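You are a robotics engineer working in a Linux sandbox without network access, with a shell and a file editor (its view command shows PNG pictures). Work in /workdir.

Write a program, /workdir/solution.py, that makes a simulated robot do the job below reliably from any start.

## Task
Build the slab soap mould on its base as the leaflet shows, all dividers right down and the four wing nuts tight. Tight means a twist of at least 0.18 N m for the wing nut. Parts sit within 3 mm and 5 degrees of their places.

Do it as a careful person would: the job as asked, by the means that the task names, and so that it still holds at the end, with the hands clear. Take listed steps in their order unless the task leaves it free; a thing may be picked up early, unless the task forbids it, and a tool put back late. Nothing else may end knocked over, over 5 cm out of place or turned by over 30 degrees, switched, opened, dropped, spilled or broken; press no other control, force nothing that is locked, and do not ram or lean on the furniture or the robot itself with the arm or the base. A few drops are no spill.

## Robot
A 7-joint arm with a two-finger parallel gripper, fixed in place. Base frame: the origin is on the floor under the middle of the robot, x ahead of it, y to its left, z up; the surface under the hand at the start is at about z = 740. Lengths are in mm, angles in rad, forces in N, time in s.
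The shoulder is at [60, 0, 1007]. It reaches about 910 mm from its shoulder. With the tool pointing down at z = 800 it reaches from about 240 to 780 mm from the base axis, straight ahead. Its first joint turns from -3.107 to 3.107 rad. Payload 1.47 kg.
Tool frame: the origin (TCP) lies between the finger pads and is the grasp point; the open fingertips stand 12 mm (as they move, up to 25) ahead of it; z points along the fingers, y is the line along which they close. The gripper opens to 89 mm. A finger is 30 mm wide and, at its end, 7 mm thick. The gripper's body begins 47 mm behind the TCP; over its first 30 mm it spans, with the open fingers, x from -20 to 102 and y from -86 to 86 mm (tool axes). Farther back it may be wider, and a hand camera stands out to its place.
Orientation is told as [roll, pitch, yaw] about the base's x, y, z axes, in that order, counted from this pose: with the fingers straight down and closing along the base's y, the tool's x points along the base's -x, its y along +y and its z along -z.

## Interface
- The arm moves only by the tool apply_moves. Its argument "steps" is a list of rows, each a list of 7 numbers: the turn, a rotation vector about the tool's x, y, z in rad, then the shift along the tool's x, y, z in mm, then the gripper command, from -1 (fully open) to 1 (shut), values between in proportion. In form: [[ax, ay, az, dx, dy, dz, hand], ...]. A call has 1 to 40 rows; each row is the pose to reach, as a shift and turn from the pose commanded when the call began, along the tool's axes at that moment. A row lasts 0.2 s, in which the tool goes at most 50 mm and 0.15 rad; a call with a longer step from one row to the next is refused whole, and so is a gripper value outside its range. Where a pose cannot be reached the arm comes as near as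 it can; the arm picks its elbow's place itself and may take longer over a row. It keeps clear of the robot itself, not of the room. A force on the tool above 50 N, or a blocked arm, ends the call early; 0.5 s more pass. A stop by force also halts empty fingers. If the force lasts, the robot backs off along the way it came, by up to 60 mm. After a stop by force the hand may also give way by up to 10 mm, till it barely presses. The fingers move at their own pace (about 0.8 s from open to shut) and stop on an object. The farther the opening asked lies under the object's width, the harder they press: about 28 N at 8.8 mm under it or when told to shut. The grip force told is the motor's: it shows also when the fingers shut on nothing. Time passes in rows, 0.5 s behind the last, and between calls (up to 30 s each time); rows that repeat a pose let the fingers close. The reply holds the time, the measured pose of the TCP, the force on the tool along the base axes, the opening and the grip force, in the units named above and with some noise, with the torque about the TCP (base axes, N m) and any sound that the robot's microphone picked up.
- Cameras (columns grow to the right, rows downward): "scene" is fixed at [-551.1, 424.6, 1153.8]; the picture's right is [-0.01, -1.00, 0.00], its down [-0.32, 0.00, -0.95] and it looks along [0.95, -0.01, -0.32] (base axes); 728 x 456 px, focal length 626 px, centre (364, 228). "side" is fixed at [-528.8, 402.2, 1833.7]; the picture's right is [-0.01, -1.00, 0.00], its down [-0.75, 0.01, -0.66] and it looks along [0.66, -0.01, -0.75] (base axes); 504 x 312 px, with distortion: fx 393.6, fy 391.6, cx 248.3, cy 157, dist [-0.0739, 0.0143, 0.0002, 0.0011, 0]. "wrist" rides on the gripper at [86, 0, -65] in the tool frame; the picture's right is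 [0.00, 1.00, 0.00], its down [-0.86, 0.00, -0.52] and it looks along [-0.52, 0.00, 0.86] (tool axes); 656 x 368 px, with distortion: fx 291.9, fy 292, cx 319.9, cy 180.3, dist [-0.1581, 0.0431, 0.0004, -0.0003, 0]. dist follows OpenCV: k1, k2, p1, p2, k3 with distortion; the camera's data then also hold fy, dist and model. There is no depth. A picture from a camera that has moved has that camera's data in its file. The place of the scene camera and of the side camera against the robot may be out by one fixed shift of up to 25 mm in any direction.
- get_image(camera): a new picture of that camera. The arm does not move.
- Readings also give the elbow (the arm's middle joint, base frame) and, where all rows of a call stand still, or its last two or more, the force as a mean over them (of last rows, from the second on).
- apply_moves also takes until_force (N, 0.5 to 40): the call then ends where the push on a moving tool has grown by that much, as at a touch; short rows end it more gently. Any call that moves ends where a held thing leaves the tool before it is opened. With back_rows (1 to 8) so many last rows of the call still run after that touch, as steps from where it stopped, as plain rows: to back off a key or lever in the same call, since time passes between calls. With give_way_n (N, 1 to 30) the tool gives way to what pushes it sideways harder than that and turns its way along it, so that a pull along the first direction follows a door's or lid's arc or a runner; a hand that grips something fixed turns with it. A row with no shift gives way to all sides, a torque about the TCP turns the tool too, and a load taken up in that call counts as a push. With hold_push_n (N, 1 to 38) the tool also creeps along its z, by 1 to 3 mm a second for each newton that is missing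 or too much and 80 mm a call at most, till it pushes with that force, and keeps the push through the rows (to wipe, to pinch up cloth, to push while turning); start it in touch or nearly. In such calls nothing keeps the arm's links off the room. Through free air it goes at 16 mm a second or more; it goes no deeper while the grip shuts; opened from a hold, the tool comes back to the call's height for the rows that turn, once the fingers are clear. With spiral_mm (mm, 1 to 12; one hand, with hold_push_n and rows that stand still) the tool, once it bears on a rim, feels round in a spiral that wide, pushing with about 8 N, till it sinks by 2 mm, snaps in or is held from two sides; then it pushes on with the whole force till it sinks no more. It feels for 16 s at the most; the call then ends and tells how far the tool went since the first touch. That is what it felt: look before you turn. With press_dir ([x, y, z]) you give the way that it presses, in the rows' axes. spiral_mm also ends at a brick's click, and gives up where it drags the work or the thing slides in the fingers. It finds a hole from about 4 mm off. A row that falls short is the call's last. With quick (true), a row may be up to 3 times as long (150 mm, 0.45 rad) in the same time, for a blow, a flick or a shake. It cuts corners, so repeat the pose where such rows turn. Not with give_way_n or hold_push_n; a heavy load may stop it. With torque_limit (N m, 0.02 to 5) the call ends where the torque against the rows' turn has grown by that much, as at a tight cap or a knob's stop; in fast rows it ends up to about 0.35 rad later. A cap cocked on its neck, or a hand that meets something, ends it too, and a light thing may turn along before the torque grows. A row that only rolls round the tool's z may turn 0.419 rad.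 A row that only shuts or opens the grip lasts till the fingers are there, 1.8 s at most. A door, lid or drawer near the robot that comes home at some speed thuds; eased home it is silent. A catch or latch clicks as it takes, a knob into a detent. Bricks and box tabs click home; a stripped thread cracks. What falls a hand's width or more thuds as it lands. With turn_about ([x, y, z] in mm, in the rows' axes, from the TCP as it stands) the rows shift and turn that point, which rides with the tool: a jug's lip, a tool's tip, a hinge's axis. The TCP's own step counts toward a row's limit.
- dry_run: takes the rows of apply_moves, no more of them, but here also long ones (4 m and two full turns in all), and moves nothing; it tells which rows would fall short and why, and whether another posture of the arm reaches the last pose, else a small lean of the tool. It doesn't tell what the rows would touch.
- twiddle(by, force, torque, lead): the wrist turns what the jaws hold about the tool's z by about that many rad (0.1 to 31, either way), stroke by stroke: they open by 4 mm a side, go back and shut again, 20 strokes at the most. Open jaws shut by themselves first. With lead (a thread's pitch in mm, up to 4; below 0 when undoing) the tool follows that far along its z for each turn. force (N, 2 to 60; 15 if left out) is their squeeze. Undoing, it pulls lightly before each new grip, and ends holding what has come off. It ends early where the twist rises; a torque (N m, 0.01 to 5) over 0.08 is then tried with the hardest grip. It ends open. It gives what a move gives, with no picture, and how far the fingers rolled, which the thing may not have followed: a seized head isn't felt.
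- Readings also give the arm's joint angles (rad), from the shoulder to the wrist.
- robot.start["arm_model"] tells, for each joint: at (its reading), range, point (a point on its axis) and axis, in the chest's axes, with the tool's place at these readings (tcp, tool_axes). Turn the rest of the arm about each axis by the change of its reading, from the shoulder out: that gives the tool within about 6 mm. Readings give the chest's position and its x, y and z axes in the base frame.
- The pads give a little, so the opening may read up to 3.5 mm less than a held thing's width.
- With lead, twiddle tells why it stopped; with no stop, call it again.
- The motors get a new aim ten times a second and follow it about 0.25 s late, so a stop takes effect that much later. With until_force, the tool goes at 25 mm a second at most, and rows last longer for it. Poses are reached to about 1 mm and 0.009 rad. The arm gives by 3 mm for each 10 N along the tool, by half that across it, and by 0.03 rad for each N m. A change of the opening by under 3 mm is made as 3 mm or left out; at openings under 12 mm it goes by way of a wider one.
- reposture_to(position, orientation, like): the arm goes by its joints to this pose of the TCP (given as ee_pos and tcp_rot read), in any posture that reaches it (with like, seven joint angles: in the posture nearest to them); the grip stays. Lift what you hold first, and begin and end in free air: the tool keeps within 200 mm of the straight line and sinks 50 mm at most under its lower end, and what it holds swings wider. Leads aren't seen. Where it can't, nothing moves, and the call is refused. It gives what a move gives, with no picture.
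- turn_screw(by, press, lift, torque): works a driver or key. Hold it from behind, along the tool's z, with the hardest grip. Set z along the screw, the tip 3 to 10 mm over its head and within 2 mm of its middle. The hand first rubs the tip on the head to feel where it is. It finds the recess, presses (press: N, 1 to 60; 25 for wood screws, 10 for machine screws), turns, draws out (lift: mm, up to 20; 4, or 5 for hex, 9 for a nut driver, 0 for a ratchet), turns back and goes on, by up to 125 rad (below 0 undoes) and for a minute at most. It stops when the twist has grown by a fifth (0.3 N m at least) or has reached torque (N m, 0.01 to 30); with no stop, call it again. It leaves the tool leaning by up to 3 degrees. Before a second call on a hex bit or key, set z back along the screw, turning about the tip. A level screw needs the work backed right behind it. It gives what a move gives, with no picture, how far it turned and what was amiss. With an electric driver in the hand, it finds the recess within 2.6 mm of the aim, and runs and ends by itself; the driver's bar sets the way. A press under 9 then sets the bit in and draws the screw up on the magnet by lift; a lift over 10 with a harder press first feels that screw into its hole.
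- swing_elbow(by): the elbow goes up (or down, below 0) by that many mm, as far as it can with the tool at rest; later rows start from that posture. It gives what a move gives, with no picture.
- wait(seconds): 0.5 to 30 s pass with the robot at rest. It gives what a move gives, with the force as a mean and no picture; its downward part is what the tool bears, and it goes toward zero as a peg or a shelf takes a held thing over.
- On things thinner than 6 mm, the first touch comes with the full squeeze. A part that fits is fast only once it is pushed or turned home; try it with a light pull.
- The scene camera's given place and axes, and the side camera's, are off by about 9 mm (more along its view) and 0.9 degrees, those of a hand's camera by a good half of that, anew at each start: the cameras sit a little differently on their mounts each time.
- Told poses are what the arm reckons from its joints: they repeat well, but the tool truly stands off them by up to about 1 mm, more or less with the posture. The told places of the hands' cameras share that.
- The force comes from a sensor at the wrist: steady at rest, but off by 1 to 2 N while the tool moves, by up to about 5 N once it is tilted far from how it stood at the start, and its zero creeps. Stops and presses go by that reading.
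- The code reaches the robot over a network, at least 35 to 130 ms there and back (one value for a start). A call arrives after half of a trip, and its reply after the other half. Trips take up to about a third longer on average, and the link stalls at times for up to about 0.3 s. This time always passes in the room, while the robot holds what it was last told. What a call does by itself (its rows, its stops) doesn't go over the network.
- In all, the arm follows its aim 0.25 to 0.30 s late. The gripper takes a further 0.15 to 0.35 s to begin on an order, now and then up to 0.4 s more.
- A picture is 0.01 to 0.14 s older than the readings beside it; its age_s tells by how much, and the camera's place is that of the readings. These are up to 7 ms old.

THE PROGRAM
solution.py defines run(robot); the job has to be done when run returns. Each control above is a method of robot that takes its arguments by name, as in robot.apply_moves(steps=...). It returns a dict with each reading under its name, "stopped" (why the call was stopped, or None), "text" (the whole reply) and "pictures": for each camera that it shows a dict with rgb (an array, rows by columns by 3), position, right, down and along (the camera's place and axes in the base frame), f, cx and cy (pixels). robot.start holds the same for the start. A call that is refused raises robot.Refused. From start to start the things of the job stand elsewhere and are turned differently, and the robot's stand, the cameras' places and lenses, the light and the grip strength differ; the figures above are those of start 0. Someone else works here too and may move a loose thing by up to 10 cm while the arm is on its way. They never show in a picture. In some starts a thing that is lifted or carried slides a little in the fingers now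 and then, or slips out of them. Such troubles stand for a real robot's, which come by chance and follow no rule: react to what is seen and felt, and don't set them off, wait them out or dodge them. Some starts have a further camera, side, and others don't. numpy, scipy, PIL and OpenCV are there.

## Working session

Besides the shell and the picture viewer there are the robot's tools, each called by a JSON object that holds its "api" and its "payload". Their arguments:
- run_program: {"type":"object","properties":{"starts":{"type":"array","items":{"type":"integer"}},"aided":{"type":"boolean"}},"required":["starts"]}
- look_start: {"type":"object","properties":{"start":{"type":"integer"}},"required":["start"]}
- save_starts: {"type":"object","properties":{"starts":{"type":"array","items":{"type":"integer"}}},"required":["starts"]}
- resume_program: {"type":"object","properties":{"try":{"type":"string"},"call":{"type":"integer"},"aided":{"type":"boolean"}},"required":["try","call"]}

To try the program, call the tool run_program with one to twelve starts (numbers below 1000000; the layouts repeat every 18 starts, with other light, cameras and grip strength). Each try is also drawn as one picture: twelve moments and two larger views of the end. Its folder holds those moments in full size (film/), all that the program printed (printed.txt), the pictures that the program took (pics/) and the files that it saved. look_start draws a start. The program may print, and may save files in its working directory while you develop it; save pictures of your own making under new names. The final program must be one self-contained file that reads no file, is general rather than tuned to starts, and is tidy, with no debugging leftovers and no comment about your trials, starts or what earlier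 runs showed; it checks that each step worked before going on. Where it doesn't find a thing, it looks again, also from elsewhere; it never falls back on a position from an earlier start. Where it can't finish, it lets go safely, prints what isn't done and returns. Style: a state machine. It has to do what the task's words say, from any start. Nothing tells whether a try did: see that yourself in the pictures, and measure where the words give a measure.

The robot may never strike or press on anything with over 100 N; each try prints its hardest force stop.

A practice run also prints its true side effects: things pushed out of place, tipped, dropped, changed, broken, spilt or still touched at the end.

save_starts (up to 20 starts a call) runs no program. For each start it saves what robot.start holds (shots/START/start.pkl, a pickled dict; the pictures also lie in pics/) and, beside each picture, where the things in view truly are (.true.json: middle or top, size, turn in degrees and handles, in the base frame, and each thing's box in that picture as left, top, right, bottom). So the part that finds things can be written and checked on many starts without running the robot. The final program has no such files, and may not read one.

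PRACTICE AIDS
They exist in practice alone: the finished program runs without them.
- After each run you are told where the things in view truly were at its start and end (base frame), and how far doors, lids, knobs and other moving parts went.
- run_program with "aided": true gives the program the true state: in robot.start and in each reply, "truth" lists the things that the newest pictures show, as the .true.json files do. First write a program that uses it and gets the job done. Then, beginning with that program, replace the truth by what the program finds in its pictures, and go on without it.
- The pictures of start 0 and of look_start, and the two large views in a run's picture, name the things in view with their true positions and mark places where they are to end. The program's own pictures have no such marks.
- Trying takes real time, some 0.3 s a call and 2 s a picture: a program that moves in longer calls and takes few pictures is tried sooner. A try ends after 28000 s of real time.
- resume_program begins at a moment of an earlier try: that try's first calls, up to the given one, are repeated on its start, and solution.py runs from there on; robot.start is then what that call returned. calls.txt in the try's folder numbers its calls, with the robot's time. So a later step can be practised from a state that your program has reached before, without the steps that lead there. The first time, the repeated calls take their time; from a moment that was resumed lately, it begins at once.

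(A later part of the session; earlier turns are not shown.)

```bash
cd /workdir && cat src/80_job.py | sed -n 1,420p
```

```text
# ---------------------------------------------------------------- the job

# Views of the bench: the point looked at, and the camera's distance, bearing and pitch.
SURVEY = [(-300, 230, 440, 90, 0.54), (-130, 200, 420, 0, 0.54), (-260, 260, 420, 0, 0.54),
          (-420, 240, 420, 0, 0.45), (-480, 300, 440, 90, 0.6), (-660, 220, 440, 90, 0.54),
          (-480, 240, 420, 180, 0.54), (-620, 240, 420, 180, 0.54), (-760, 220, 420, 180, 0.54),
          (-900, 220, 440, 180, 0.7)]
# Each further survey looks from other places.
SURVEY_SHIFTS = [(0, 0), (30, -70), (-40, 60), (-60, -40)]
# How much nearer the wall may be than the fixed camera shows it.
WALL_DOUBT = 140.0
# How a part may sit in the fingers as it was taken; and its shift and turn between the pads
# after a far slide and after a slight one.
AS_TAKEN = np.array([1.5, 0.3, 0.3, 0.003, 0.002, 0.003])
AS_SLID = ((4.7, 0.077), (1.4, 0.024))
# After a longer slide than this, a picture no longer tells how the part hangs.
LONGEST_SLIDE = 10.0
# Shifts along and across a part by which it is tried in the mouth of its seat.
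TRIALS = [(0, 0), (0, 0.9), (0, -0.9), (1.3, 0), (-1.3, 0), (1.3, 0.9), (-1.3, -0.9), (1.3, -0.9),
          (-1.3, 0.9), (2.6, 0), (-2.6, 0), (0, 1.8), (0, -1.8)]
RIGHT_DOWN = 2.5
# The fingers turn a nut as a loose fork, which lets the wings lag by a fixed angle.
FORK = 13.0
FORK_LAG = 0.29
THREAD_PITCH = 1.25
THREAD_LENGTH = 8.3
HALF_TURN = math.pi - 1e-3
RUNNING_TORQUE = 0.12
# Of this, about 0.1 N m is the pads' friction on the stud.
FINAL_TORQUE = 0.52
# How often the work on one part may go wrong, and how often it may be planned anew.
MOST_SETBACKS = 9
MOST_CHOICES = 40


class Job:
    """The state machine. Each state does one step and returns the state that follows."""

    def __init__(self, robot):
        self.robot, self.arm = robot, Arm(robot)
        self.scene = self.transfer = self.held = self.views = self.last_fetched = None
        self.last_held = np.eye(4)
        self.surveys = self.progress = self.setbacks = self.choices = self.attempts = 0
        self.doubts = []

    def run(self):
        state = self.orient
        while state:
            state = self.step(state)

    def step(self, state):
        try:
            return state()
        except (Setback, self.robot.Refused) as trouble:
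            print(f"Setback in {state.__name__}: {trouble}")
            self.setbacks += 1
            return self.recover if self.setbacks <= MOST_SETBACKS else self.give_up

    # ---- means that the states share

    def go_to(self, joints, opening):
        """Travels to the posture with the part in hand, the fingers no wider than at either end.

        A nut, which would roll if it fell, goes the straight way and not round by the edge.
        """
        arm = self.arm
        if opening < arm.opening:
            arm.set_opening(opening)
        hand = hand_boxes(max(arm.width, 0))
        if self.held:
            kind, held = self.held.kind, inverse(self.transfer.hold)
            sagged = kind.solid.at(held @ pose(z=-min(SAG, kind.size[2] / 2))).grown(-10)
            hand = Boxes.joined([hand, kind.solid.at(held), sagged])
        for _ in range(3):
            stations = beeline(arm.joints, joints) if self.held and self.held.kind is NUT else ()
            route = find_route(arm.joints, joints, hand, self.scene.obstacles(self.held), stations)
            if route or not arm.rise(35, step=10, until_force=5):
                break
        if not route:
            raise Setback("no clear way for the arm")
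        arm.travel(route)
        if opening > arm.opening:
            arm.set_opening(opening)

    def view_of(self, point, distance, bearing, pitch, opening=WIDEST):
        """A picture of the point, or None if the arm can't get there."""
        tool = aimed_at(point, distance, bearing, pitch)
        joints = best_posture(tool, hand_boxes(opening), self.scene.obstacles(), 12)
        if joints is None:
            return None
        self.go_to(joints[0], opening)
        return self.arm.picture()

    def circle(self, point, distance, pitch):
        """Pictures of the point from all round, more slanted where the reach calls for it."""
        views = [first_of(self.view_of(point, distance, bearing_of(point) + turn, pitch - slant)
                          for slant in (0, 0.25, 0.5)) for turn in (-2.3, -0.8, 0.8, 2.3)]
        return [view for view in views if view]

    def look_at(self, point, distance):
        """Pictures of the point from all round, and from straight above."""
        above = self.view_of(point, distance, bearing_of(point), 0.54)
        return self.circle(point, distance, 0.1) + ([above] if above else [])

    def tour(self, stations):
        bench = self.scene.bench @ pose(*SURVEY_SHIFTS[self.surveys % len(SURVEY_SHIFTS)])
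        views = [self.view_of(place(bench, [x, y, 0]), distance,
                              heading(bench) + math.radians(bearing), pitch)
                 for x, y, distance, bearing, pitch in stations]
        return [view for view in views if view]

    @property
    def leniency(self):
        """How much less a thing need look like a nut after setbacks, as it may rest oddly."""
        return 0.05 * min(max(self.setbacks - 1, 0), 5)

    def is_holding(self):
        return self.arm.width > 1.5 and "left the tool" not in (self.arm.stopped or "")

    def check_held(self):
        if not self.is_holding():
            raise Setback(f"the {self.held.kind.name} has left the fingers")

    def note_released(self):
        if self.held:
            self.held, self.last_held = None, self.arm.tool @ inverse(self.transfer.hold)

    def let_go(self):
        self.note_released()
        self.arm.set_opening(max(self.transfer.grip.width, self.arm.width) + PLAY)
        self.arm.glide(drawn_back(self.arm.aim, LIFT), step=15)

    def note_built(self):
        scene, transfer, part = self.scene, self.transfer, self.transfer.part
        part.frame = scene.target(part.kind, transfer.seat) @ transfer.flip
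        part.seat = transfer.seat @ transfer.flip
        scene.loose.remove(part)
        scene.built.append(part)

    def note_unseated(self):
        part = self.scene.built.pop()
        part.seat, part.is_astray = None, True
        self.scene.loose.append(part)

    # ---- finding things

    def orient(self):
        """Finds the bench: roughly from afar, then the wall by it from well to its left."""
        arm = self.arm
        fixed = [View(self.robot.get_image(camera="scene")["pictures"]["scene"], Lens())]
        balance_on_brightest(fixed)
        bench = find_bench(fixed) @ pose(-WALL_DOUBT)
        shoulder, hand = place(inverse(bench), [SHOULDER, arm.tool[:3, 3]])[:, 0]
        bench = bench @ pose(max(0, shoulder + 250, hand + 50))
        self.scene = Scene(bench)
        views = []
        for station in SURVEY:
            views += self.tour([station])
            if 0 < len(views) < 3:
                balance_on_brightest(views)
                wall = place(inverse(bench), find_bench(views)[:3, 3])[0]
                self.scene = Scene(bench @ pose(wall))
        balance_on_brightest(views)
        self.scene.bench = find_bench(views)
        self.surveys += 1
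        self.scene.update(views)
        self.views = views
        return self.calibrate

    def calibrate(self):
        """Learns closely how the camera sits, from near views with the hand turned all round."""
        scene = self.scene
        near = self.circle(place(scene.base.frame, [0, 0, PLATE + 15]), 167, 0.0)
        parts = [part for part in scene.parts if part.kind is not NUT]
        calibrate(parts, self.views + near, (4, 2, 1.2, 1.2))
        return self.choose

    def survey(self):
        """Looks the whole bench over again, and from nearer where a part was last fetched."""
        views = [] if self.last_fetched is None else self.look_at(self.last_fetched, 320)
        views += self.tour(SURVEY)
        self.surveys += 1
        self.scene.update(views, self.leniency)
        for part in self.scene.loose:
            turn_right_way_up(part, self.last_held)
        return self.choose

    def choose(self):
        scene = self.scene
        kind = scene.due()
        if kind is None:
            return self.finish
        if len(scene.built) > self.progress:
            self.progress, self.setbacks, self.choices = len(scene.built), 0, 0
        self.choices += 1
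        if self.choices > MOST_CHOICES:
            return self.give_up
        parts = [part for part in scene.loose if part.kind is kind]
        parts.sort(key=lambda part: -part.middle[2] * part.is_astray)
        if not parts:
            raise Setback(f"no {kind.name} is to be seen")
        self.transfer = (plan_clearing(scene, parts) or plan_transfer(scene, parts)
                         or plan_slide(scene, parts) or plan_drag(scene, parts))
        if self.transfer:
            return self.sight if self.transfer.part.needs_sight else self.approach
        if all(part.is_astray for part in parts):
            raise Setback(f"there is no way to bring a {kind.name} to its place")
        for part in parts:
            part.is_astray = True
        return self.choose

    def sight(self):
        return self.sight_nut if self.transfer.part.kind is NUT else self.sight_fallen

    def sight_fallen(self):
        """Looks at a fallen part from close by, which tells how it rests."""
        part = self.transfer.part
        views = self.look_at(part.middle, 260)
        if len(views) > 1 and settle(part, views, solids(self.scene.parts, part)) < 0.55:
            raise Setback(f"the {part.kind.name} is not where it was")
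        part.needs_sight = False
        return self.choose

    def sight_nut(self):
        """Looks at a nut from close above, which tells how it lies."""
        scene, nut = self.scene, self.transfer.part
        middle = nut.middle
        for distance, pitch, turn in itertools.product((165, 240), (0.54, 0.8),
                                                       (0, -0.8, 0.8, -1.6, 1.6, -2.4, 2.4)):
            view = self.view_of(middle, distance, bearing_of(middle) + turn, pitch, NUT_OPENING)
            if view:
                seen, overlap = fit_nut(view, middle, scene.bench, solids(scene.parts, nut))
                if overlap < 0.68 - self.leniency:
                    break
                nut.frame, nut.needs_sight = seen.frame, False
                return self.choose
        raise Setback("the wing nut is not where it was")

    # ---- fetching a part

    def approach(self):
        arm, scene, transfer, part = self.arm, self.scene, self.transfer, self.transfer.part
        self.go_to(transfer.over_part, transfer.grip.width and transfer.grip.width + PLAY)
        view, before, others = arm.picture(), part.frame, solids(scene.parts, part)
        self.last_fetched = part.middle
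        if part.seat is not None:
            is_there = scene.refit_mould([view], NOTHING, on_table(1.5, 0.008))
            transfer.goal = transfer.goal @ inverse(before) @ part.frame
        elif part.kind is NUT:
            patch = Patch(view, part.frame[:3, 3], scene.bench, others)
            is_there = patch.hides(part) or patch.overlap(part) > 0.4 - self.leniency / 2
        elif part.is_astray:
            is_there = fit([part], [view], others, CLOSELY_PLACED / 3, Creases) > 0.35
        else:
            is_there = fit([part], [view], others, on_table(2, 0.015)) > 0.45
        if not is_there:
            raise Setback(f"the {part.kind.name} is not where it was")
        return self.grasp if transfer.grip.width else self.drag

    def grasp(self):
        arm, transfer, part, grip = self.arm, self.transfer, self.transfer.part, self.transfer.grip
        tool = part.frame @ grip.tool
        arm.glide(drawn_back(tool, 38))
        arm.glide(tool, step=5, until_force=5)
        if np.linalg.norm(arm.tool[:3, 3] - tool[:3, 3]) > 3 and arm.tool[2, 3] > tool[2, 3] + 2:
            self.scene.spurned.append(tool)
            raise Setback(f"the fingers met something by the {part.kind.name}")
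        if part.kind is not NUT and not part.is_astray:
            view = arm.picture()
            if share_of_top(part, [view], [bench_colour(view)]) > 0.1:
                raise Setback(f"the {part.kind.name} is not between the fingers as it should be")
        if grip.feels and not arm.stopped:
            arm.glide(drawn_back(arm.aim, -7), step=1, until_force=2)
        arm.set_opening(0)
        any_hold_does = part.kind is NUT and transfer.seat is None
        if not (self.is_holding() and (any_hold_does or abs(arm.width - grip.width) < 2.5)):
            self.scene.spurned.append(tool)
            raise Setback(f"the fingers missed the {part.kind.name}")
        if part.seat is not None:
            return self.slide
        self.held, self.attempts = part, 0
        transfer.hold = grip.pinched(inverse(part.frame) @ arm.tool)
        arm.rise(NUT_LIFT if part.kind is NUT else LIFT, step=12)
        self.check_held()
        return self.carry

    def slide(self):
        """Slides the mould along the bench by its near side board."""
        arm, scene, transfer = self.arm, self.scene, self.transfer
        start = arm.tool
        shift = pose(*(transfer.goal - transfer.part.frame)[:3, 3])
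        arm.glide(shift @ arm.aim, step=5, until_force=30)
        carry_along(scene.mould, pose(*(arm.tool - start)[:2, 3]) @ scene.base.frame)
        self.let_go()
        if not scene.refit_mould([arm.picture()], NOTHING, on_table(3, 0.03)):
            raise Setback("the mould did not slide as meant")
        return self.choose

    def drag(self):
        """Bears on a fallen part with the shut fingers and drags it along."""
        arm, transfer, part = self.arm, self.transfer, self.transfer.part
        start = part.frame @ transfer.grip.tool
        arm.glide(lifted(start, 25), step=10, until_force=5)
        arm.rise(-40, step=1.5, until_force=4)
        arm.follow([arm.aim] * 4, hold_push_n=7, press_dir=arm.downward)
        arm.glide(transfer.goal @ inverse(part.frame) @ arm.aim, step=4, hold_push_n=7,
                  press_dir=arm.downward)
        part.frame = pose(*(arm.tool - start)[:2, 3]) @ part.frame
        arm.rise(LIFT, step=15)
        return self.sight

    def carry(self):
        self.go_to(self.transfer.over_goal, 0)
        self.check_held()
        return self.set_down if self.transfer.seat is None else self.align

    def set_down(self):
        """Sets the part down on the bench, or back where it came from."""
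        arm, transfer, part = self.arm, self.transfer, self.held
        tool = transfer.goal @ transfer.hold
        if arm.glide(lifted(tool, 8), step=5, until_force=4):
            arm.glide(lifted(tool, -7), step=1.5, until_force=3)
        self.check_held()
        part.frame = transfer.goal
        self.let_go()
        if transfer.goal is transfer.origin:
            return self.survey
        return self.sight if part.kind is NUT or part.is_astray else self.choose

    # ---- building a part in

    def align(self):
        """Measures, in one picture, the part in the hand and the place that it goes to."""
        arm, scene, transfer, part = self.arm, self.scene, self.transfer, self.held
        view = arm.picture()
        part.frame = arm.tool @ inverse(transfer.hold)
        if part.kind is not NUT:
            self.refit_held(view)
        if not scene.refit_mould([view], part.solid, on_table(1.5, 0.008)):
            raise Setback("the mould is not where it was")
        self.attempts += 1
        return self.start_thread if part.kind is NUT else self.enter

    def refit_held(self, view):
        """Learns how the part sits in the fingers, in which it may have slid."""
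        part = self.held
        slid = Part(part.kind, part.frame)
        part.is_held = slid.is_held = True
        across = abs(self.transfer.grip.tool[:3, 1])
        marks = Edges if across[1] > 0.9 else Creases
        far, slight = (np.r_[0.3 + shift * (1 - across), 0.003 + turn * across]
                       for shift, turn in AS_SLID)
        share = fit([part], [view], NOTHING, slight if part.is_astray else AS_TAKEN, marks)
        fit([slid], [view], NOTHING, far, marks)
        slid_share = fit([slid], [view], NOTHING, slight, marks)
        part.is_held = False
        has_slid = slid_share > share + 0.2
        if max(share, slid_share) < 0.35 or (
                has_slid and np.linalg.norm(slid.middle - part.middle) > LONGEST_SLIDE):
            raise Setback(f"the {part.kind.name} has slid too far in the fingers")
        if has_slid:
            part.frame = slid.frame
        self.transfer.hold = inverse(part.frame) @ self.arm.tool

    def seated_tool(self, along=0.0, across=0.0):
        transfer = self.transfer
        target = self.scene.target(transfer.part.kind, transfer.seat)
        return target @ pose(along, across) @ transfer.flip @ transfer.hold

    def try_again(self, trouble, most=3):
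        """Draws the part out to where it is measured anew, up to so many attempts in one grip."""
        height = self.seated_tool()[2, 3] + self.scene.entry(self.held.kind) + HOVER
        self.arm.rise(height - self.arm.aim[2, 3], step=6)
        self.check_held()
        if self.attempts >= most:
            raise Setback(trouble)
        return self.align

    def ease_down(self, level):
        """Lowers the part lightly, yielding to what pushes it aside. Tells if it got there."""
        arm, unloaded = self.arm, self.arm.force
        for _ in range(5):
            if arm.rise(level - arm.aim[2, 3], step=1.5, until_force=1.8):
                return True
            aside = (arm.force - unloaded)[:2]
            if np.linalg.norm(aside) < 0.4:
                break
            arm.glide(pose(*0.6 * unit(aside), 1.5) @ arm.aim)
        return False

    def enter(self):
        """Tries the part in the mouth of its seat, here and there, until it goes in.

        If it touches well before the mouth, it has slid down in the fingers by that much.
        """
        arm, transfer, kind = self.arm, self.transfer, self.held.kind
        entry = self.scene.entry(kind)
        for trial in TRIALS:
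            seated = self.seated_tool(*trial)
            arm.glide(lifted(seated, max(entry + 18, arm.aim[2, 3] - seated[2, 3])), step=5)
            if not (arm.glide(lifted(seated, entry + 12), step=3, until_force=3)
                    and arm.creep(lifted(seated, entry + 9), step=3, until_force=3)):
                transfer.hold = lifted(transfer.hold, arm.tool[2, 3] - seated[2, 3] - entry)
                break
            if self.ease_down(seated[2, 3] + entry - 8):
                return self.insert
            self.check_held()
        return self.try_again(f"the {kind.name} does not enter its seat")

    def push_down(self, level, forces, lowest=-10):
        """Pushes down until something bears, harder if that is over the level. Tells how far."""
        arm = self.arm
        for force in forces:
            arm.rise(level + lowest - arm.aim[2, 3], step=3, until_force=force)
            if arm.tool[2, 3] < level + RIGHT_DOWN:
                break
        return arm.tool[2, 3] - level

    def insert(self):
        """Pushes the part home. If it stops early, it may have slid in the fingers."""
```

```bash
cd /workdir && cat src/80_job.py | sed -n 420,560p; cat src/55_nuts.py
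```

```text
        """Pushes the part home. If it stops early, it may have slid in the fingers."""
        kind = self.held.kind
        level, short = self.seated_tool()[2, 3], self.transfer.grip.short
        height = self.push_down(level, (7, 12), short or -10)
        self.check_held()
        if height > SAG + 5:
            return self.try_again(f"the {kind.name} does not go down", 1)
        self.let_go()
        self.note_built()
        self.scene.refit_mould([self.arm.picture()], NOTHING, on_table(1.5, 0.008))
        return self.press if abs(height) > RIGHT_DOWN or kind in DIVIDERS else self.choose

    def press(self):
        """Presses on the part that was built in last, which shows that it is right down."""
        arm, part = self.arm, self.scene.built[-1]
        presses = leaning_grips([(0, 0, part.kind.size[2], QUARTER, 0)], PITCHES[:3])
        for grip, over_part in Planner(self.scene, part).takings(presses):
            tool = part.frame @ grip.tool
            self.go_to(over_part, 0)
            arm.glide(lifted(tool, 20), step=10, until_force=6)
            height = self.push_down(tool[2, 3], (6, 20))
            arm.rise(LIFT, step=15)
            if abs(height) > RIGHT_DOWN:
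                self.note_unseated()
                raise Setback(f"the {part.kind.name} is not right down in its seat")
            break
        return self.choose

    # ---- screwing a nut on

    def start_thread(self):
        """Lets the nut slide onto its stud, turns it into the thread and tries it with a pull."""
        arm = self.arm
        seated, entry = self.seated_tool(), self.scene.entry(NUT)
        on_stud = seated[2, 3] + entry - 4
        arm.glide(lifted(seated, entry + 4), step=5, until_force=4)
        arm.rise(-17, step=1.5, until_force=3)
        if arm.tool[2, 3] > on_stud:
            arm.follow([arm.aim] * 2, hold_push_n=5, spiral_mm=4, press_dir=arm.downward)
        self.check_held()
        if arm.tool[2, 3] < on_stud and apart(arm.tool, seated) < 5.5:
            arm.roll(HALF_TURN, 0.2, hold_push_n=4)
            if not arm.rise(7, step=1.0, until_force=4):
                self.held, self.attempts = None, 0
                arm.set_opening(NUT_OPENING)
                arm.rise(seated[2, 3] + THREAD_LENGTH - arm.aim[2, 3])
                return self.run_down
        return self.try_again("the wing nut does not go on its stud")

    def rolled(self):
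        """How far the hand has turned from where it began on this nut."""
        return wrap(heading(self.seated_tool()) - heading(self.arm.tool) - 1.8) + 1.8

    def regrip(self, roll, opening):
        """Opens the fingers, turns them by the angle and closes them round the wings again."""
        arm = self.arm
        arm.set_opening(NUT_OPENING)
        arm.roll(roll, 0.4)
        arm.set_opening(opening)

    def run_down(self):
        """Turns the nut on by half a turn, unless it comes to bear."""
        self.attempts += 1
        if self.attempts > 24:
            raise Setback("the wing nut does not come down")
        self.regrip(-HALF_TURN if self.rolled() > 2.6 else 0.0, FORK)
        is_free = self.arm.roll(min(math.pi - self.rolled(), HALF_TURN), 0.3, THREAD_PITCH,
                                torque_limit=RUNNING_TORQUE)
        return self.run_down if is_free else self.tighten

    def tighten(self):
        arm = self.arm
        self.regrip(-FORK_LAG, 0)
        if arm.roll(1.1, 0.05, THREAD_PITCH, torque_limit=FINAL_TORQUE):
            return self.run_down
        if self.attempts * THREAD_PITCH / 2 < THREAD_LENGTH - 3:
            self.doubts.append("a wing nut jams before it is down")
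        self.transfer.flip = self.transfer.flip @ pose(yaw=-self.rolled())
        arm.set_opening(NUT_OPENING)
        arm.rise(LIFT, step=15)
        self.note_built()
        return self.choose

    # ---- the end, and getting out of trouble

    def finish(self):
        self.withdraw()
        print("Not done: " + ", ".join(self.doubts) if self.doubts else "The mould is built.")
        return None

    def withdraw(self):
        """Opens the fingers a little if they are shut, and lifts them clear of the bench."""
        arm = self.arm
        self.note_released()
        arm.set_opening(arm.opening or arm.width + PLAY)
        if arm.tool[2, 3] < TABLE + 200:
            arm.rise(TABLE + 200 - arm.tool[2, 3], step=10, until_force=15)

    def recover(self):
        """Puts back what is still in the hand, and looks again."""
        transfer = self.transfer
        self.arm.rest(1.0)
        if self.held and self.is_holding():
            transfer.goal, transfer.over_goal = transfer.origin, transfer.over_part
            transfer.seat = None
            return self.carry
        self.withdraw()
        return self.survey if self.scene and self.scene.base else self.orient

    def give_up(self):
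        """Lowers what is in the hand until it rests, lets go and tells what is left undone."""
        arm = self.arm
        try:
            if self.held and self.is_holding():
                arm.rise(TABLE - arm.tool[2, 3], step=5, until_force=4)
            self.withdraw()
        except self.robot.Refused as trouble:
            print(f"The hand could not be withdrawn: {trouble}")
        built = [part.kind for part in self.scene.built] if self.scene else []
        undone = [f"{len(seats) - built.count(kind)} x {kind.name}"
                  for kind, seats in SEATS.items() if built.count(kind) < len(seats)]
        print("Not done:", ", ".join(undone + self.doubts))
        return None


def run(robot):
    Job(robot).run()
# ---------------------------------------------------------------- finding the nuts

WING = [(7, 9), (11.5, 18.7), (15.7, 19.8), (19.5, 16.5), (19.5, 12), (11.5, 3.5), (7.5, 1.5)]
NUT_PIECES = [np.array([(side * x, y, z) for x, z in WING for y in (-2, 2)]) for side in (-1, 1)]
NUT_PIECES.append(np.array([(x, y, z) for x, y in hole(0, 15.4) for z in (0, 10)]))
# How a nut rests on the bench: on its foot, on its side, or tipped over onto both wings.
UPRIGHT = np.eye(4)
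LYING = pose(0, 10, 8, roll=math.pi / 2)
TIPPED = pose(0, 7.9, 12.05, roll=math.pi / 2 + 0.55)
RESTS = (UPRIGHT, LYING, TIPPED)


def greyness(view):
    """For each pixel, from 0 for the bench's blue to 1 for bare metal; NaN for other colours."""
    red, green, blue = np.moveaxis(cv2.GaussianBlur(view.light, (0, 0), 0.6) + 0.003, -1, 0)
    bench = np.median((red / blue)[bench_colour(view)])
    grey = np.clip(1.7 * (red / blue - bench) / (1 - bench) - 0.2, 0, 1)
    coloured = (red > 1.6 * blue) | (green > 1.35 * np.maximum(red, blue))
    return np.where(ndimage.binary_dilation(coloured), np.nan, grey)


class Patch:
    """The bench round a point as one view shows it, to be compared with the outline of a nut."""

    CELL, HALF = 0.4, 54.0

    def __init__(self, view, point, bench, others):
        self.frame = bench @ pose(*place(inverse(bench), point)[:2])
        self.eye = place(inverse(self.frame), view.eye)
        grid = level_grid(self.frame, -self.HALF, self.HALF, -self.HALF, self.HALF, self.CELL)
        self.grey = view.at(greyness(view), grid, view.cover(others.grown(1.5)))
        x, y, _ = np.moveaxis(place(inverse(bench), grid), -1, 0)
        self.known = np.isfinite(self.grey) & (x < -3) & (y > 2)
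        self.evidence = np.float32(np.where(self.known, self.grey - 0.4, 0))

    def outline(self, frame):
        """How much of each cell a nut hides, at a pose in the patch's frame."""
        mask = np.zeros(self.grey.shape, np.uint8)
        for piece in NUT_PIECES:
            way = place(frame, piece) - self.eye
            shadow = (self.eye[:2] - way[:, :2] * self.eye[2] / way[:, 2:] + self.HALF) / self.CELL
            cv2.fillConvexPoly(mask, cv2.convexHull(np.int32(16 * shadow)), 255, cv2.LINE_AA, 4)
        return np.float32(mask) / 255

    def misfit(self, guess, rest):
        return -(self.outline(pose(*guess[:2], 0, guess[2]) @ rest) * self.evidence).sum()

    def best_for(self, rest):
        """(misfit, pose) of the nut that fits best among those that rest in the given way."""
        starts, shift = [], int(26 / self.CELL)
        for yaw in np.arange(0, math.pi if rest is UPRIGHT else 2 * math.pi, 0.21):
            template = self.outline(pose(yaw=yaw) @ rest)[shift:-shift, shift:-shift]
            scores = cv2.matchTemplate(self.evidence, template, cv2.TM_CCORR)
            _, best, _, spot = cv2.minMaxLoc(scores)
            starts.append((best, *((np.array(spot) - shift) * self.CELL), yaw))
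        start = np.array(max(starts)[1:])
        options = {"initial_simplex": np.vstack([start, start + np.diag([1, 1, 0.08])]),
                   "xatol": 0.01, "fatol": 1}
        result = optimize.minimize(self.misfit, start, (rest,), "Nelder-Mead", options=options)
        return result.fun, self.frame @ pose(*result.x[:2], 0, result.x[2]) @ rest

    def hides(self, nut):
        """Whether much of the nut would be out of sight."""
        model = self.outline(inverse(self.frame) @ nut.frame)
        return model[self.known].sum() < 0.6 * model.sum()

    def overlap(self, nut):
        """How well the nut explains what is seen round it, from 0 to 1."""
        model = self.outline(inverse(self.frame) @ nut.frame)
        gaps = cv2.distanceTransform(np.uint8(model < 0.5), cv2.DIST_L2, 3) * self.CELL
        unseen = 200 + 0.3 * model[~self.known].sum()
        model, grey = (image[self.known & (gaps < 5)] for image in (model, self.grey))
        return float(np.minimum(model, grey).sum() / (np.maximum(model, grey).sum() + unseen))


def fit_nut(view, point, bench, others):
    """The nut that best explains the picture round a point, and how well it does."""
    for _ in range(3):
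        patch = Patch(view, point, bench, others)
        nut = Part(NUT, min(map(patch.best_for, RESTS), key=lambda pair: pair[0])[1])
        point = place(nut.frame, [0, 0, 10])
        if apart(pose(*point), patch.frame) < 15:
            break
    return nut, patch.overlap(nut)


def specks(views, bench, known):
    """The middles of grey things within reach that are as large as a nut or two."""
    cell = 2.0
    grid = level_grid(bench, -BENCH_SPAN, -4, 4, BENCH_DEPTH - 140, cell, 8.0)
    seen = (view.at(np.nan_to_num(greyness(view)), grid, view.cover(known.grown(2)))
            for view in views)
    grey = cv2.blur(np.nan_to_num(blend(views, seen, grid)), (3, 3)) > 0.45
    grey &= np.linalg.norm(grid[..., :2] - SHOULDER[:2], axis=-1) < 850
    labels, count = ndimage.label(ndimage.binary_dilation(grey, iterations=2))
    blobs = (grid[grey & (labels == label)] for label in range(1, count + 1))
    return [blob.mean(0) for blob in blobs
            if 70 < len(blob) * cell ** 2 < 1300 and np.ptp(blob, axis=0).max() < 90]


def nut_near(point, views, bench, known):
    """(nut, overlap) by the better of the two steepest views that show the point."""
    showing = [view for view in views if view.shows(view.project(point), 15)
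               and unit(view.eye - point)[2] > 0.8
               and not Boxes.joined([known, view.hand]).hide(view.eye, point[None])[0]]
    showing.sort(key=lambda view: unit(point - view.eye)[2])
    return max((fit_nut(view, point, bench, known) for view in showing[:2]),
               key=lambda pair: pair[1], default=(None, 0))


def find_nuts(count, points, views, bench, known, least):
    """Looks for up to so many nuts near the points, with at least the given overlap."""
    rated = sorted((nut_near(point, views, bench, known) for point in points),
                   key=lambda pair: -pair[1])
    nuts = []
    for nut, overlap in rated:
        if overlap > least and all(apart(nut.frame, other.frame) > 20 for other in nuts):
            nuts.append(nut)
    return nuts[:count]


def rest_of(nut):
    return min(RESTS, key=lambda rest: abs(rest[2, 2] - nut.frame[2, 2]))
```

```bash
cd /workdir && cat src/10_geometry.py src/20_kinematics.py src/30_parts.py
```

```text
# ---------------------------------------------------------------- geometry

def spin(vector):
    """Rotation matrix of a rotation vector."""
    return cv2.Rodrigues(np.asarray(vector, float))[0]


def spin_of(matrix):
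    """Rotation vector of a rotation matrix or of a pose."""
    return Rotation.from_matrix(matrix[..., :3, :3]).as_rotvec()


def pose(x=0.0, y=0.0, z=0.0, yaw=0.0, pitch=0.0, roll=0.0):
    out = np.eye(4)
    out[:3, :3] = spin([0, 0, yaw]) @ spin([0, pitch, 0]) @ spin([roll, 0, 0])
    out[:3, 3] = x, y, z
    return out


def nudge(six):
    """Pose of a shift and a rotation vector."""
    out = np.eye(4)
    out[:3, :3] = spin(six[3:])
    out[:3, 3] = six[:3]
    return out


def inverse(frame):
    return np.linalg.inv(frame)


def place(frame, points):
    return np.asarray(points, float) @ frame[:3, :3].T + frame[:3, 3]


def lifted(frame, height):
    return pose(z=height) @ frame


def heading(frame):
    return math.atan2(frame[1, 0], frame[0, 0])


def wrap(angle, period=2 * math.pi):
    return (angle + period / 2) % period - period / 2


def apart(a, b):
    """Level distance between two poses."""
    return float(np.linalg.norm(a[:2, 3] - b[:2, 3]))


def unit(vectors):
    return vectors / np.maximum(np.linalg.norm(vectors, axis=-1, keepdims=True), 1e-9)


class Boxes:
    """A set of boxes: their poses, half sizes and a skin that is laid round each."""

    def __init__(self, frames, halves, skins=0.0):
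        self.frames = np.asarray(frames, float).reshape(-1, 4, 4)
        self.halves = np.asarray(halves, float).reshape(-1, 3)
        self.skins = np.zeros(len(self.halves)) + skins

    @classmethod
    def spanning(cls, *spans):
        """Boxes along the axes, each given as (x0, x1, y0, y1, z0, z1)."""
        spans = np.array(spans, float).reshape(-1, 3, 2)
        return cls([pose(*middle) for middle in spans.mean(2)], abs(np.diff(spans)) / 2)

    @classmethod
    def joined(cls, sets):
        sets = [cls([], []), *sets]
        return cls(*(np.concatenate([getattr(s, name) for s in sets])
                     for name in ("frames", "halves", "skins")))

    def at(self, frames):
        """The set as carried by one pose, or a copy of it for each of several poses."""
        frames = np.reshape(frames, (-1, 1, 4, 4))
        count = len(frames)
        return Boxes(frames @ self.frames, np.tile(self.halves, (count, 1)),
                     np.tile(self.skins, count))

    def grown(self, skin):
        return Boxes(self.frames, self.halves, self.skins + skin)

    def gaps(self, others, enough=80.0):
        """For each box, a lower bound of its distance from all the others."""
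        out = np.full(len(self.halves), enough)
        local = np.einsum("mji,nmj->nmi", others.frames[:, :3, :3],
                          self.frames[:, None, :3, 3] - others.frames[None, :, :3, 3])
        rough = np.linalg.norm(np.maximum(abs(local) - others.halves, 0), axis=2)
        rough -= (np.linalg.norm(self.halves, axis=1) + self.skins)[:, None] + others.skins
        i, j = np.nonzero(rough < enough)
        turn = np.einsum("kji,kjl->kil", self.frames[i, :3, :3], others.frames[j, :3, :3])
        mine = (abs(np.einsum("kil,kl->ki", turn, local[i, j])) - self.halves[i]
                - np.einsum("kil,kl->ki", abs(turn), others.halves[j]))
        theirs = (abs(local[i, j]) - others.halves[j]
                  - np.einsum("kil,ki->kl", abs(turn), self.halves[i]))
        gap = np.maximum(*(np.linalg.norm(np.maximum(g, 0), axis=1) + np.minimum(g.max(1), 0)
                           for g in (mine, theirs)))
        near = np.flatnonzero(gap < 3)
        turn, mine, theirs = turn[near], self.halves[i[near]], others.halves[j[near]]
        axes = unit(np.cross(np.eye(3)[:, None], turn.transpose(0, 2, 1)[:, None]) + 1e-6)
        axes = axes.reshape(-1, 9, 3)
        skew = (abs(axes @ turn @ local[i[near], j[near], :, None]) - abs(axes) @ mine[..., None]
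                - abs(axes @ turn) @ theirs[..., None])
        gap[near] = np.maximum(gap[near], skew.max((1, 2)))
        np.minimum.at(out, i, gap - self.skins[i] - others.skins[j])
        return out

    def hide(self, eye, points):
        """Which of the points a box hides from the eye."""
        turn = self.frames[:, :3, :3]
        start = np.einsum("mji,mj->mi", turn, eye - self.frames[:, :3, 3])
        way = np.einsum("mji,nj->nmi", turn, points - eye)
        way[abs(way) < 1e-9] = 1e-9
        reach = (self.halves + self.skins[:, None]) * np.sign(way)
        enter, leave = ((-reach - start) / way).max(2), ((reach - start) / way).min(2)
        return ((enter < leave) & (enter < 1) & (leave > 0)).any(1)


NOTHING = Boxes([], [])


# ---------------------------------------------------------------- the arm's build

FINGERS_DOWN = pose(pitch=math.pi)
CAMERA_IN_TOOL = np.array([[0, -0.8562, -0.5166, 86.3], [1, 0, 0, 0],
                           [0, -0.5166, 0.8562, -65.4], [0, 0, 0, 1.0]])
WIDEST = 88.8
JOINT_STEPS = np.array([[60, 0, 1007], [0, 0, 0], [0, 0, 293], [52.5, 0, 0],
                        [-77.5, 0, 342.5], [0, 0, 0], [-76, 0, 97]], float)
TOOL_ON_FLANGE = pose(z=149.8, yaw=math.pi)
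SHOULDER = JOINT_STEPS[0]
LOWEST = np.array([-3.054, -2.024, -3.054, -0.052, -3.054, -1.658, -3.054])
HIGHEST = np.array([3.054, 2.059, 3.054, 3.159, 3.054, 3.106, 3.054])
SWINGS = (0.0, -0.35, 0.35, -0.8, 0.8)
# Balls that cover the links: link, middle in that link's frame, radius.
LINK_BALLS = [(2, (0, 0, -140), 70), (2, (10, 0, -60), 70), (3, (0, 0, 0), 92),
              (3, (-60, 0, 70), 70), (4, (0, 0, -200), 55), (4, (0, 0, -140), 55),
              (4, (0, 0, -75), 64), (5, (0, 0, 0), 72), (6, (0, 0, -95), 56),
              (6, (0, 0, -45), 50), (6, (0, 0, 5), 46)]


def links(joints):
    """Poses of the seven links and of the tool for each row of joint angles."""
    joints = np.atleast_2d(joints)
    out = np.empty((len(joints), 8, 4, 4))
    frame = np.eye(4)
    for k in range(7):
        step = np.tile(np.eye(4), (len(joints), 1, 1))
        a, b = (2, 0) if k % 2 else (0, 1)
        step[:, a, a] = step[:, b, b] = np.cos(joints[:, k])
        step[:, b, a] = np.sin(joints[:, k])
        step[:, a, b] = -step[:, b, a]
        step[:, :3, 3] = JOINT_STEPS[k]
        out[:, k] = frame = frame @ step
    out[:, 7] = frame @ TOOL_ON_FLANGE
    return out


def solve_joints(tools, joints, rounds=25):
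    """Joint angles for the tool poses, keeping the third joint; and which rows got there."""
    joints = np.array(joints, float)
    for _ in range(rounds):
        chain = links(joints)
        miss = np.c_[(tools[:, :3, 3] - chain[:, 7, :3, 3]) / 300,
                     spin_of(tools[:, :3, :3] @ chain[:, 7, :3, :3].transpose(0, 2, 1))]
        axes = np.stack([chain[:, k, :3, 1 if k % 2 else 2] for k in range(7)], 1)
        arms = (chain[:, 7:, :3, 3] - chain[:, :7, :3, 3]) / 300
        slopes = np.concatenate([np.cross(axes, arms), axes], 2)
        slopes[:, 2] = 0
        normal = slopes @ slopes.transpose(0, 2, 1) + 1e-4 * np.eye(7)
        change = np.linalg.solve(normal, slopes @ miss[..., None])[..., 0]
        joints += change / np.maximum(1, abs(change).max(1, keepdims=True) / 0.4)
        joints[:, 3] = np.maximum(joints[:, 3], 0.5)
    joints[:, 4::2] = wrap(joints[:, 4::2])
    inside = (joints > LOWEST + 0.12) & (joints < HIGHEST - 0.12)
    return joints, inside.all(1) & (np.linalg.norm(miss, axis=1) < 1e-3) & (joints[:, 3] > 0.6)


def postures(tools, swing):
    """Elbow-up joint angles for the tool poses with the third joint at swing."""
    tools = np.reshape(tools, (-1, 4, 4))
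    wrist = tools[:, :3, 3] - 247 * tools[:, :3, 2] - SHOULDER
    bearing = np.arctan2(wrist[:, 1], wrist[:, 0])
    seed = np.tile([0, 0.3, 0, 1.6, 0, 1.2, 0.0], (len(tools), 1))
    seed[:, 2] = swing
    seed[:, 0] = bearing - 0.7 * seed[:, 2]
    seed[:, 6] = bearing - np.arctan2(tools[:, 1, 1], tools[:, 0, 1]) - math.pi / 2
    return solve_joints(tools, seed)


def tip_reach(opening):
    """How far the fingertips stand ahead of the TCP."""
    return math.sqrt(55 ** 2 - (35.5 - (WIDEST - opening) / 2) ** 2) - 30.0


def finger_boxes(opening):
    tip, half = tip_reach(opening), opening / 2
    spans = []
    for side in (-1, 1):
        spans += [(-15, 15, side * half, side * (half + 6.5), tip - 11, tip),
                  (-15, 15, side * half, side * (half + 12.5), tip - 45, tip - 11),
                  (-15, 15, side * half, side * (half + 28), tip - 65, tip - 45)]
    return Boxes.spanning(*spans)


def hand_boxes(opening):
    wide = 50 + 36 * opening / WIDEST
    body = Boxes.spanning((-20, 20, -wide, wide, -90, -40), (-36, 36, -50, 50, -140, -50),
                          (-54, -36, -25, 25, -120, -78), (68, 110, -22, 22, -102, -58),
                          (30, 80, -12, 12, -135, -85))
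    return Boxes.joined([finger_boxes(opening), body])


def clearance(joints, hand, obstacles):
    """Least gap between the arm, with the given boxes on its tool, and the obstacles."""
    chain = links(joints)
    count = len(chain)
    balls = np.stack([chain[:, link] @ pose(*middle) for link, middle, _ in LINK_BALLS], 1)
    radii = np.tile([ball[2] for ball in LINK_BALLS], count)
    arm = Boxes(balls, np.zeros((len(radii), 3)), radii)
    return np.minimum(arm.gaps(obstacles).reshape(count, -1).min(1),
                      hand.at(chain[:, 7]).gaps(obstacles).reshape(count, -1).min(1))


# ---------------------------------------------------------------- the parts

class Material:
    """How a material looks.

    The tint weighs red, green and blue so that a top face outshines what lies round it.
    The hue is the logarithms of its red and of its blue over its green.
    """

    def __init__(self, tint, hue):
        self.tint, self.hue = np.float32(tint), np.float32(hue)


PALE = Material((0.34, 0.33, 0.33), (0.02, -0.02))
WOOD = Material((0.7, 0.0, -0.7), (0.42, -0.76))
DARK_WOOD = Material((1.2, -1.4, -0.3), (0.65, -0.65))
GREEN = Material((-1.0, 2.0, -1.0), (-0.49, -0.45))

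PLATE = 21.5
STUD_TOP = 103.0
STUDS = [(x, y) for y in (-90.0, 90.0) for x in (-134.0, 134.0)]
CROSS_GROOVES = (-66.0, -22.0, 22.0, 66.0)
LONG_GROOVES = (-27.0, 27.0)
END_GROOVE = 114.0
RACK_FLOOR = 6.0
# The share of the rack that holds one divider, in that divider's frame.
RACK_SLOT = Boxes.spanning((-62, 62, -15, 15, -RACK_FLOOR, 0),
                           (-57, -38, -15, 15, 0, 14), (38, 57, -15, 15, 0, 14))


class Kind:
    """A kind of part: its solid, and points along the rims of its top faces.

    A rim is (start, end, drop, sheer): the face lies to its left and the wall under it is drop
    deep. A sheer rim looks the same as its wall.
    """

    def __init__(self, name, size, material, spans, rims, spacing=4.0):
        self.name, self.size, self.material = name, np.array(size, float), material
        self.solid = Boxes.spanning(*spans)
        rows = []
        for start, end, drop, sheer in rims:
            way = np.subtract(end, start)
            length = np.linalg.norm(way)
            count = max(round(length / spacing), 2 if length > 3.5 else 1)
            margin = min(1.5, length * 0.4) if count > 1 else length / 2
            rows += [(start + way * along / length, np.cross(UP, way) / length, drop, sheer)
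                     for along in np.linspace(margin, length - margin, count)]
        self.points, self.inward, self.drops, self.sheer = map(np.array, zip(*rows))


def rims_round(outline, height, drop):
    corners = np.c_[np.array(outline, float), np.full(len(outline), height)]
    return [(start, end, drop, False) for start, end in zip(corners, np.roll(corners, -1, 0))]


def oblong(x0, x1, width):
    return [(x0, -width / 2), (x1, -width / 2), (x1, width / 2), (x0, width / 2)]


def hole(x, diameter):
    angles = -np.arange(12) * math.pi / 6
    return np.c_[np.cos(angles), np.sin(angles)] * diameter / 2 / math.cos(math.pi / 12) + (x, 0)


def board_kind(name, length, thick, grooves, depth, holes):
    outline = oblong(-length / 2, length / 2, thick)
    for x, width in sorted(grooves, reverse=True):
        outline[-1:-1] = [(x + width / 2, thick / 2), (x + width / 2, thick / 2 - depth),
                          (x - width / 2, thick / 2 - depth), (x - width / 2, thick / 2)]
    rims = [rim for line in [outline] + [hole(x, 9) for x in holes]
            for rim in rims_round(line, 50, 50)]
    solid = [(-length / 2, length / 2, -thick / 2, thick / 2, 0, 50)]
    return Kind(name, (length, thick, 50), WOOD, solid, rims)


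def divider_kind(name, length, tab, slots, material):
    cuts = sorted([-length / 2, length / 2, -tab / 2, tab / 2]
                  + [x + side for x in slots for side in (-3.5, 3.5)])
    tops = [(a, b, 46) for a, b in zip(cuts[::2], cuts[1::2])] + [(3 - tab / 2, tab / 2 - 3, 66)]
    rims = [rim for a, b, z in tops for rim in rims_round(oblong(a, b, 4), z, z)[::2]]
    for side in (-1, 1):
        ends = [(side * length / 2, 46, 46)] + [(x - side * 2.5, 45, 22) for x in slots]
        rims += [((x, -2 * side, z), (x, 2 * side, z), drop, True) for x, z, drop in ends]
    solid = [(-length / 2, length / 2, -2, 2, 0, 44.5), (-tab / 2, tab / 2, -2, 2, 44.5, 66)]
    return Kind(name, (length, 4, 66), material, solid, rims, spacing=3.0)


BASE = Kind("base", (314, 210, PLATE), PALE,
            [(-158, 158, -106, 106, 0, PLATE)]
            + [(x - 4, x + 4, y - 4, y + 4, PLATE, STUD_TOP) for x, y in STUDS],
            rims_round(oblong(-157, 157, 210), PLATE, PLATE), spacing=6.0)
SIDE = board_kind("side board", 308, 22,
                  [(x, 5) for x in CROSS_GROOVES] + [(-END_GROOVE, 13), (END_GROOVE, 13)],
                  5, (-134, 134))
END = board_kind("end board", 166, 12, [(x, 5) for x in LONG_GROOVES], 4, ())
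LONG = divider_kind("long divider", 222, 26, CROSS_GROOVES, GREEN)
CROSS = divider_kind("cross divider", 166, 30, (), PALE)
DIVIDERS = (LONG, CROSS)
BAR = Kind("clamp bar", (210, 40, 15), DARK_WOOD, [(-105, 105, -20, 20, 0, 15)],
           [rim for line in (oblong(-105, 105, 40), hole(-90, 10), hole(90, 10))
            for rim in rims_round(line, 15, 15)])
NUT = Kind("wing nut", (39, 4, 20), PALE,
           [(-8, 8, -8, 8, 0, 10), (-19.5, -7.5, -2, 2, 2, 20), (7.5, 19.5, -2, 2, 2, 20)],
           rims_round(hole(0, 15.6)[::-1], 10, 0) + rims_round(hole(0, 8.2), 10, 0))


class Part:
    """One part: where it is, and its seat once it is built in.

    A part is astray if it has fallen, or stands where none of the usual grips reaches it.
    """

    def __init__(self, kind, frame, is_astray=False):
        self.kind, self.frame, self.is_astray, self.seat = kind, frame, is_astray, None
        self.is_held, self.needs_sight = False, is_astray or kind is NUT

    @property
    def middle(self):
        return place(self.frame, UP * self.kind.size[2] / 2)

    @property
    def solid(self):
        return self.kind.solid.at(self.frame)


def solids(parts, but=None):
    return Boxes.joined(part.solid for part in parts if part is not but)


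def carry_along(parts, frame):
    """Moves the first part to the pose, and the others with it."""
    move = frame @ inverse(parts[0].frame)
    for part in parts:
        part.frame = move @ part.frame
```

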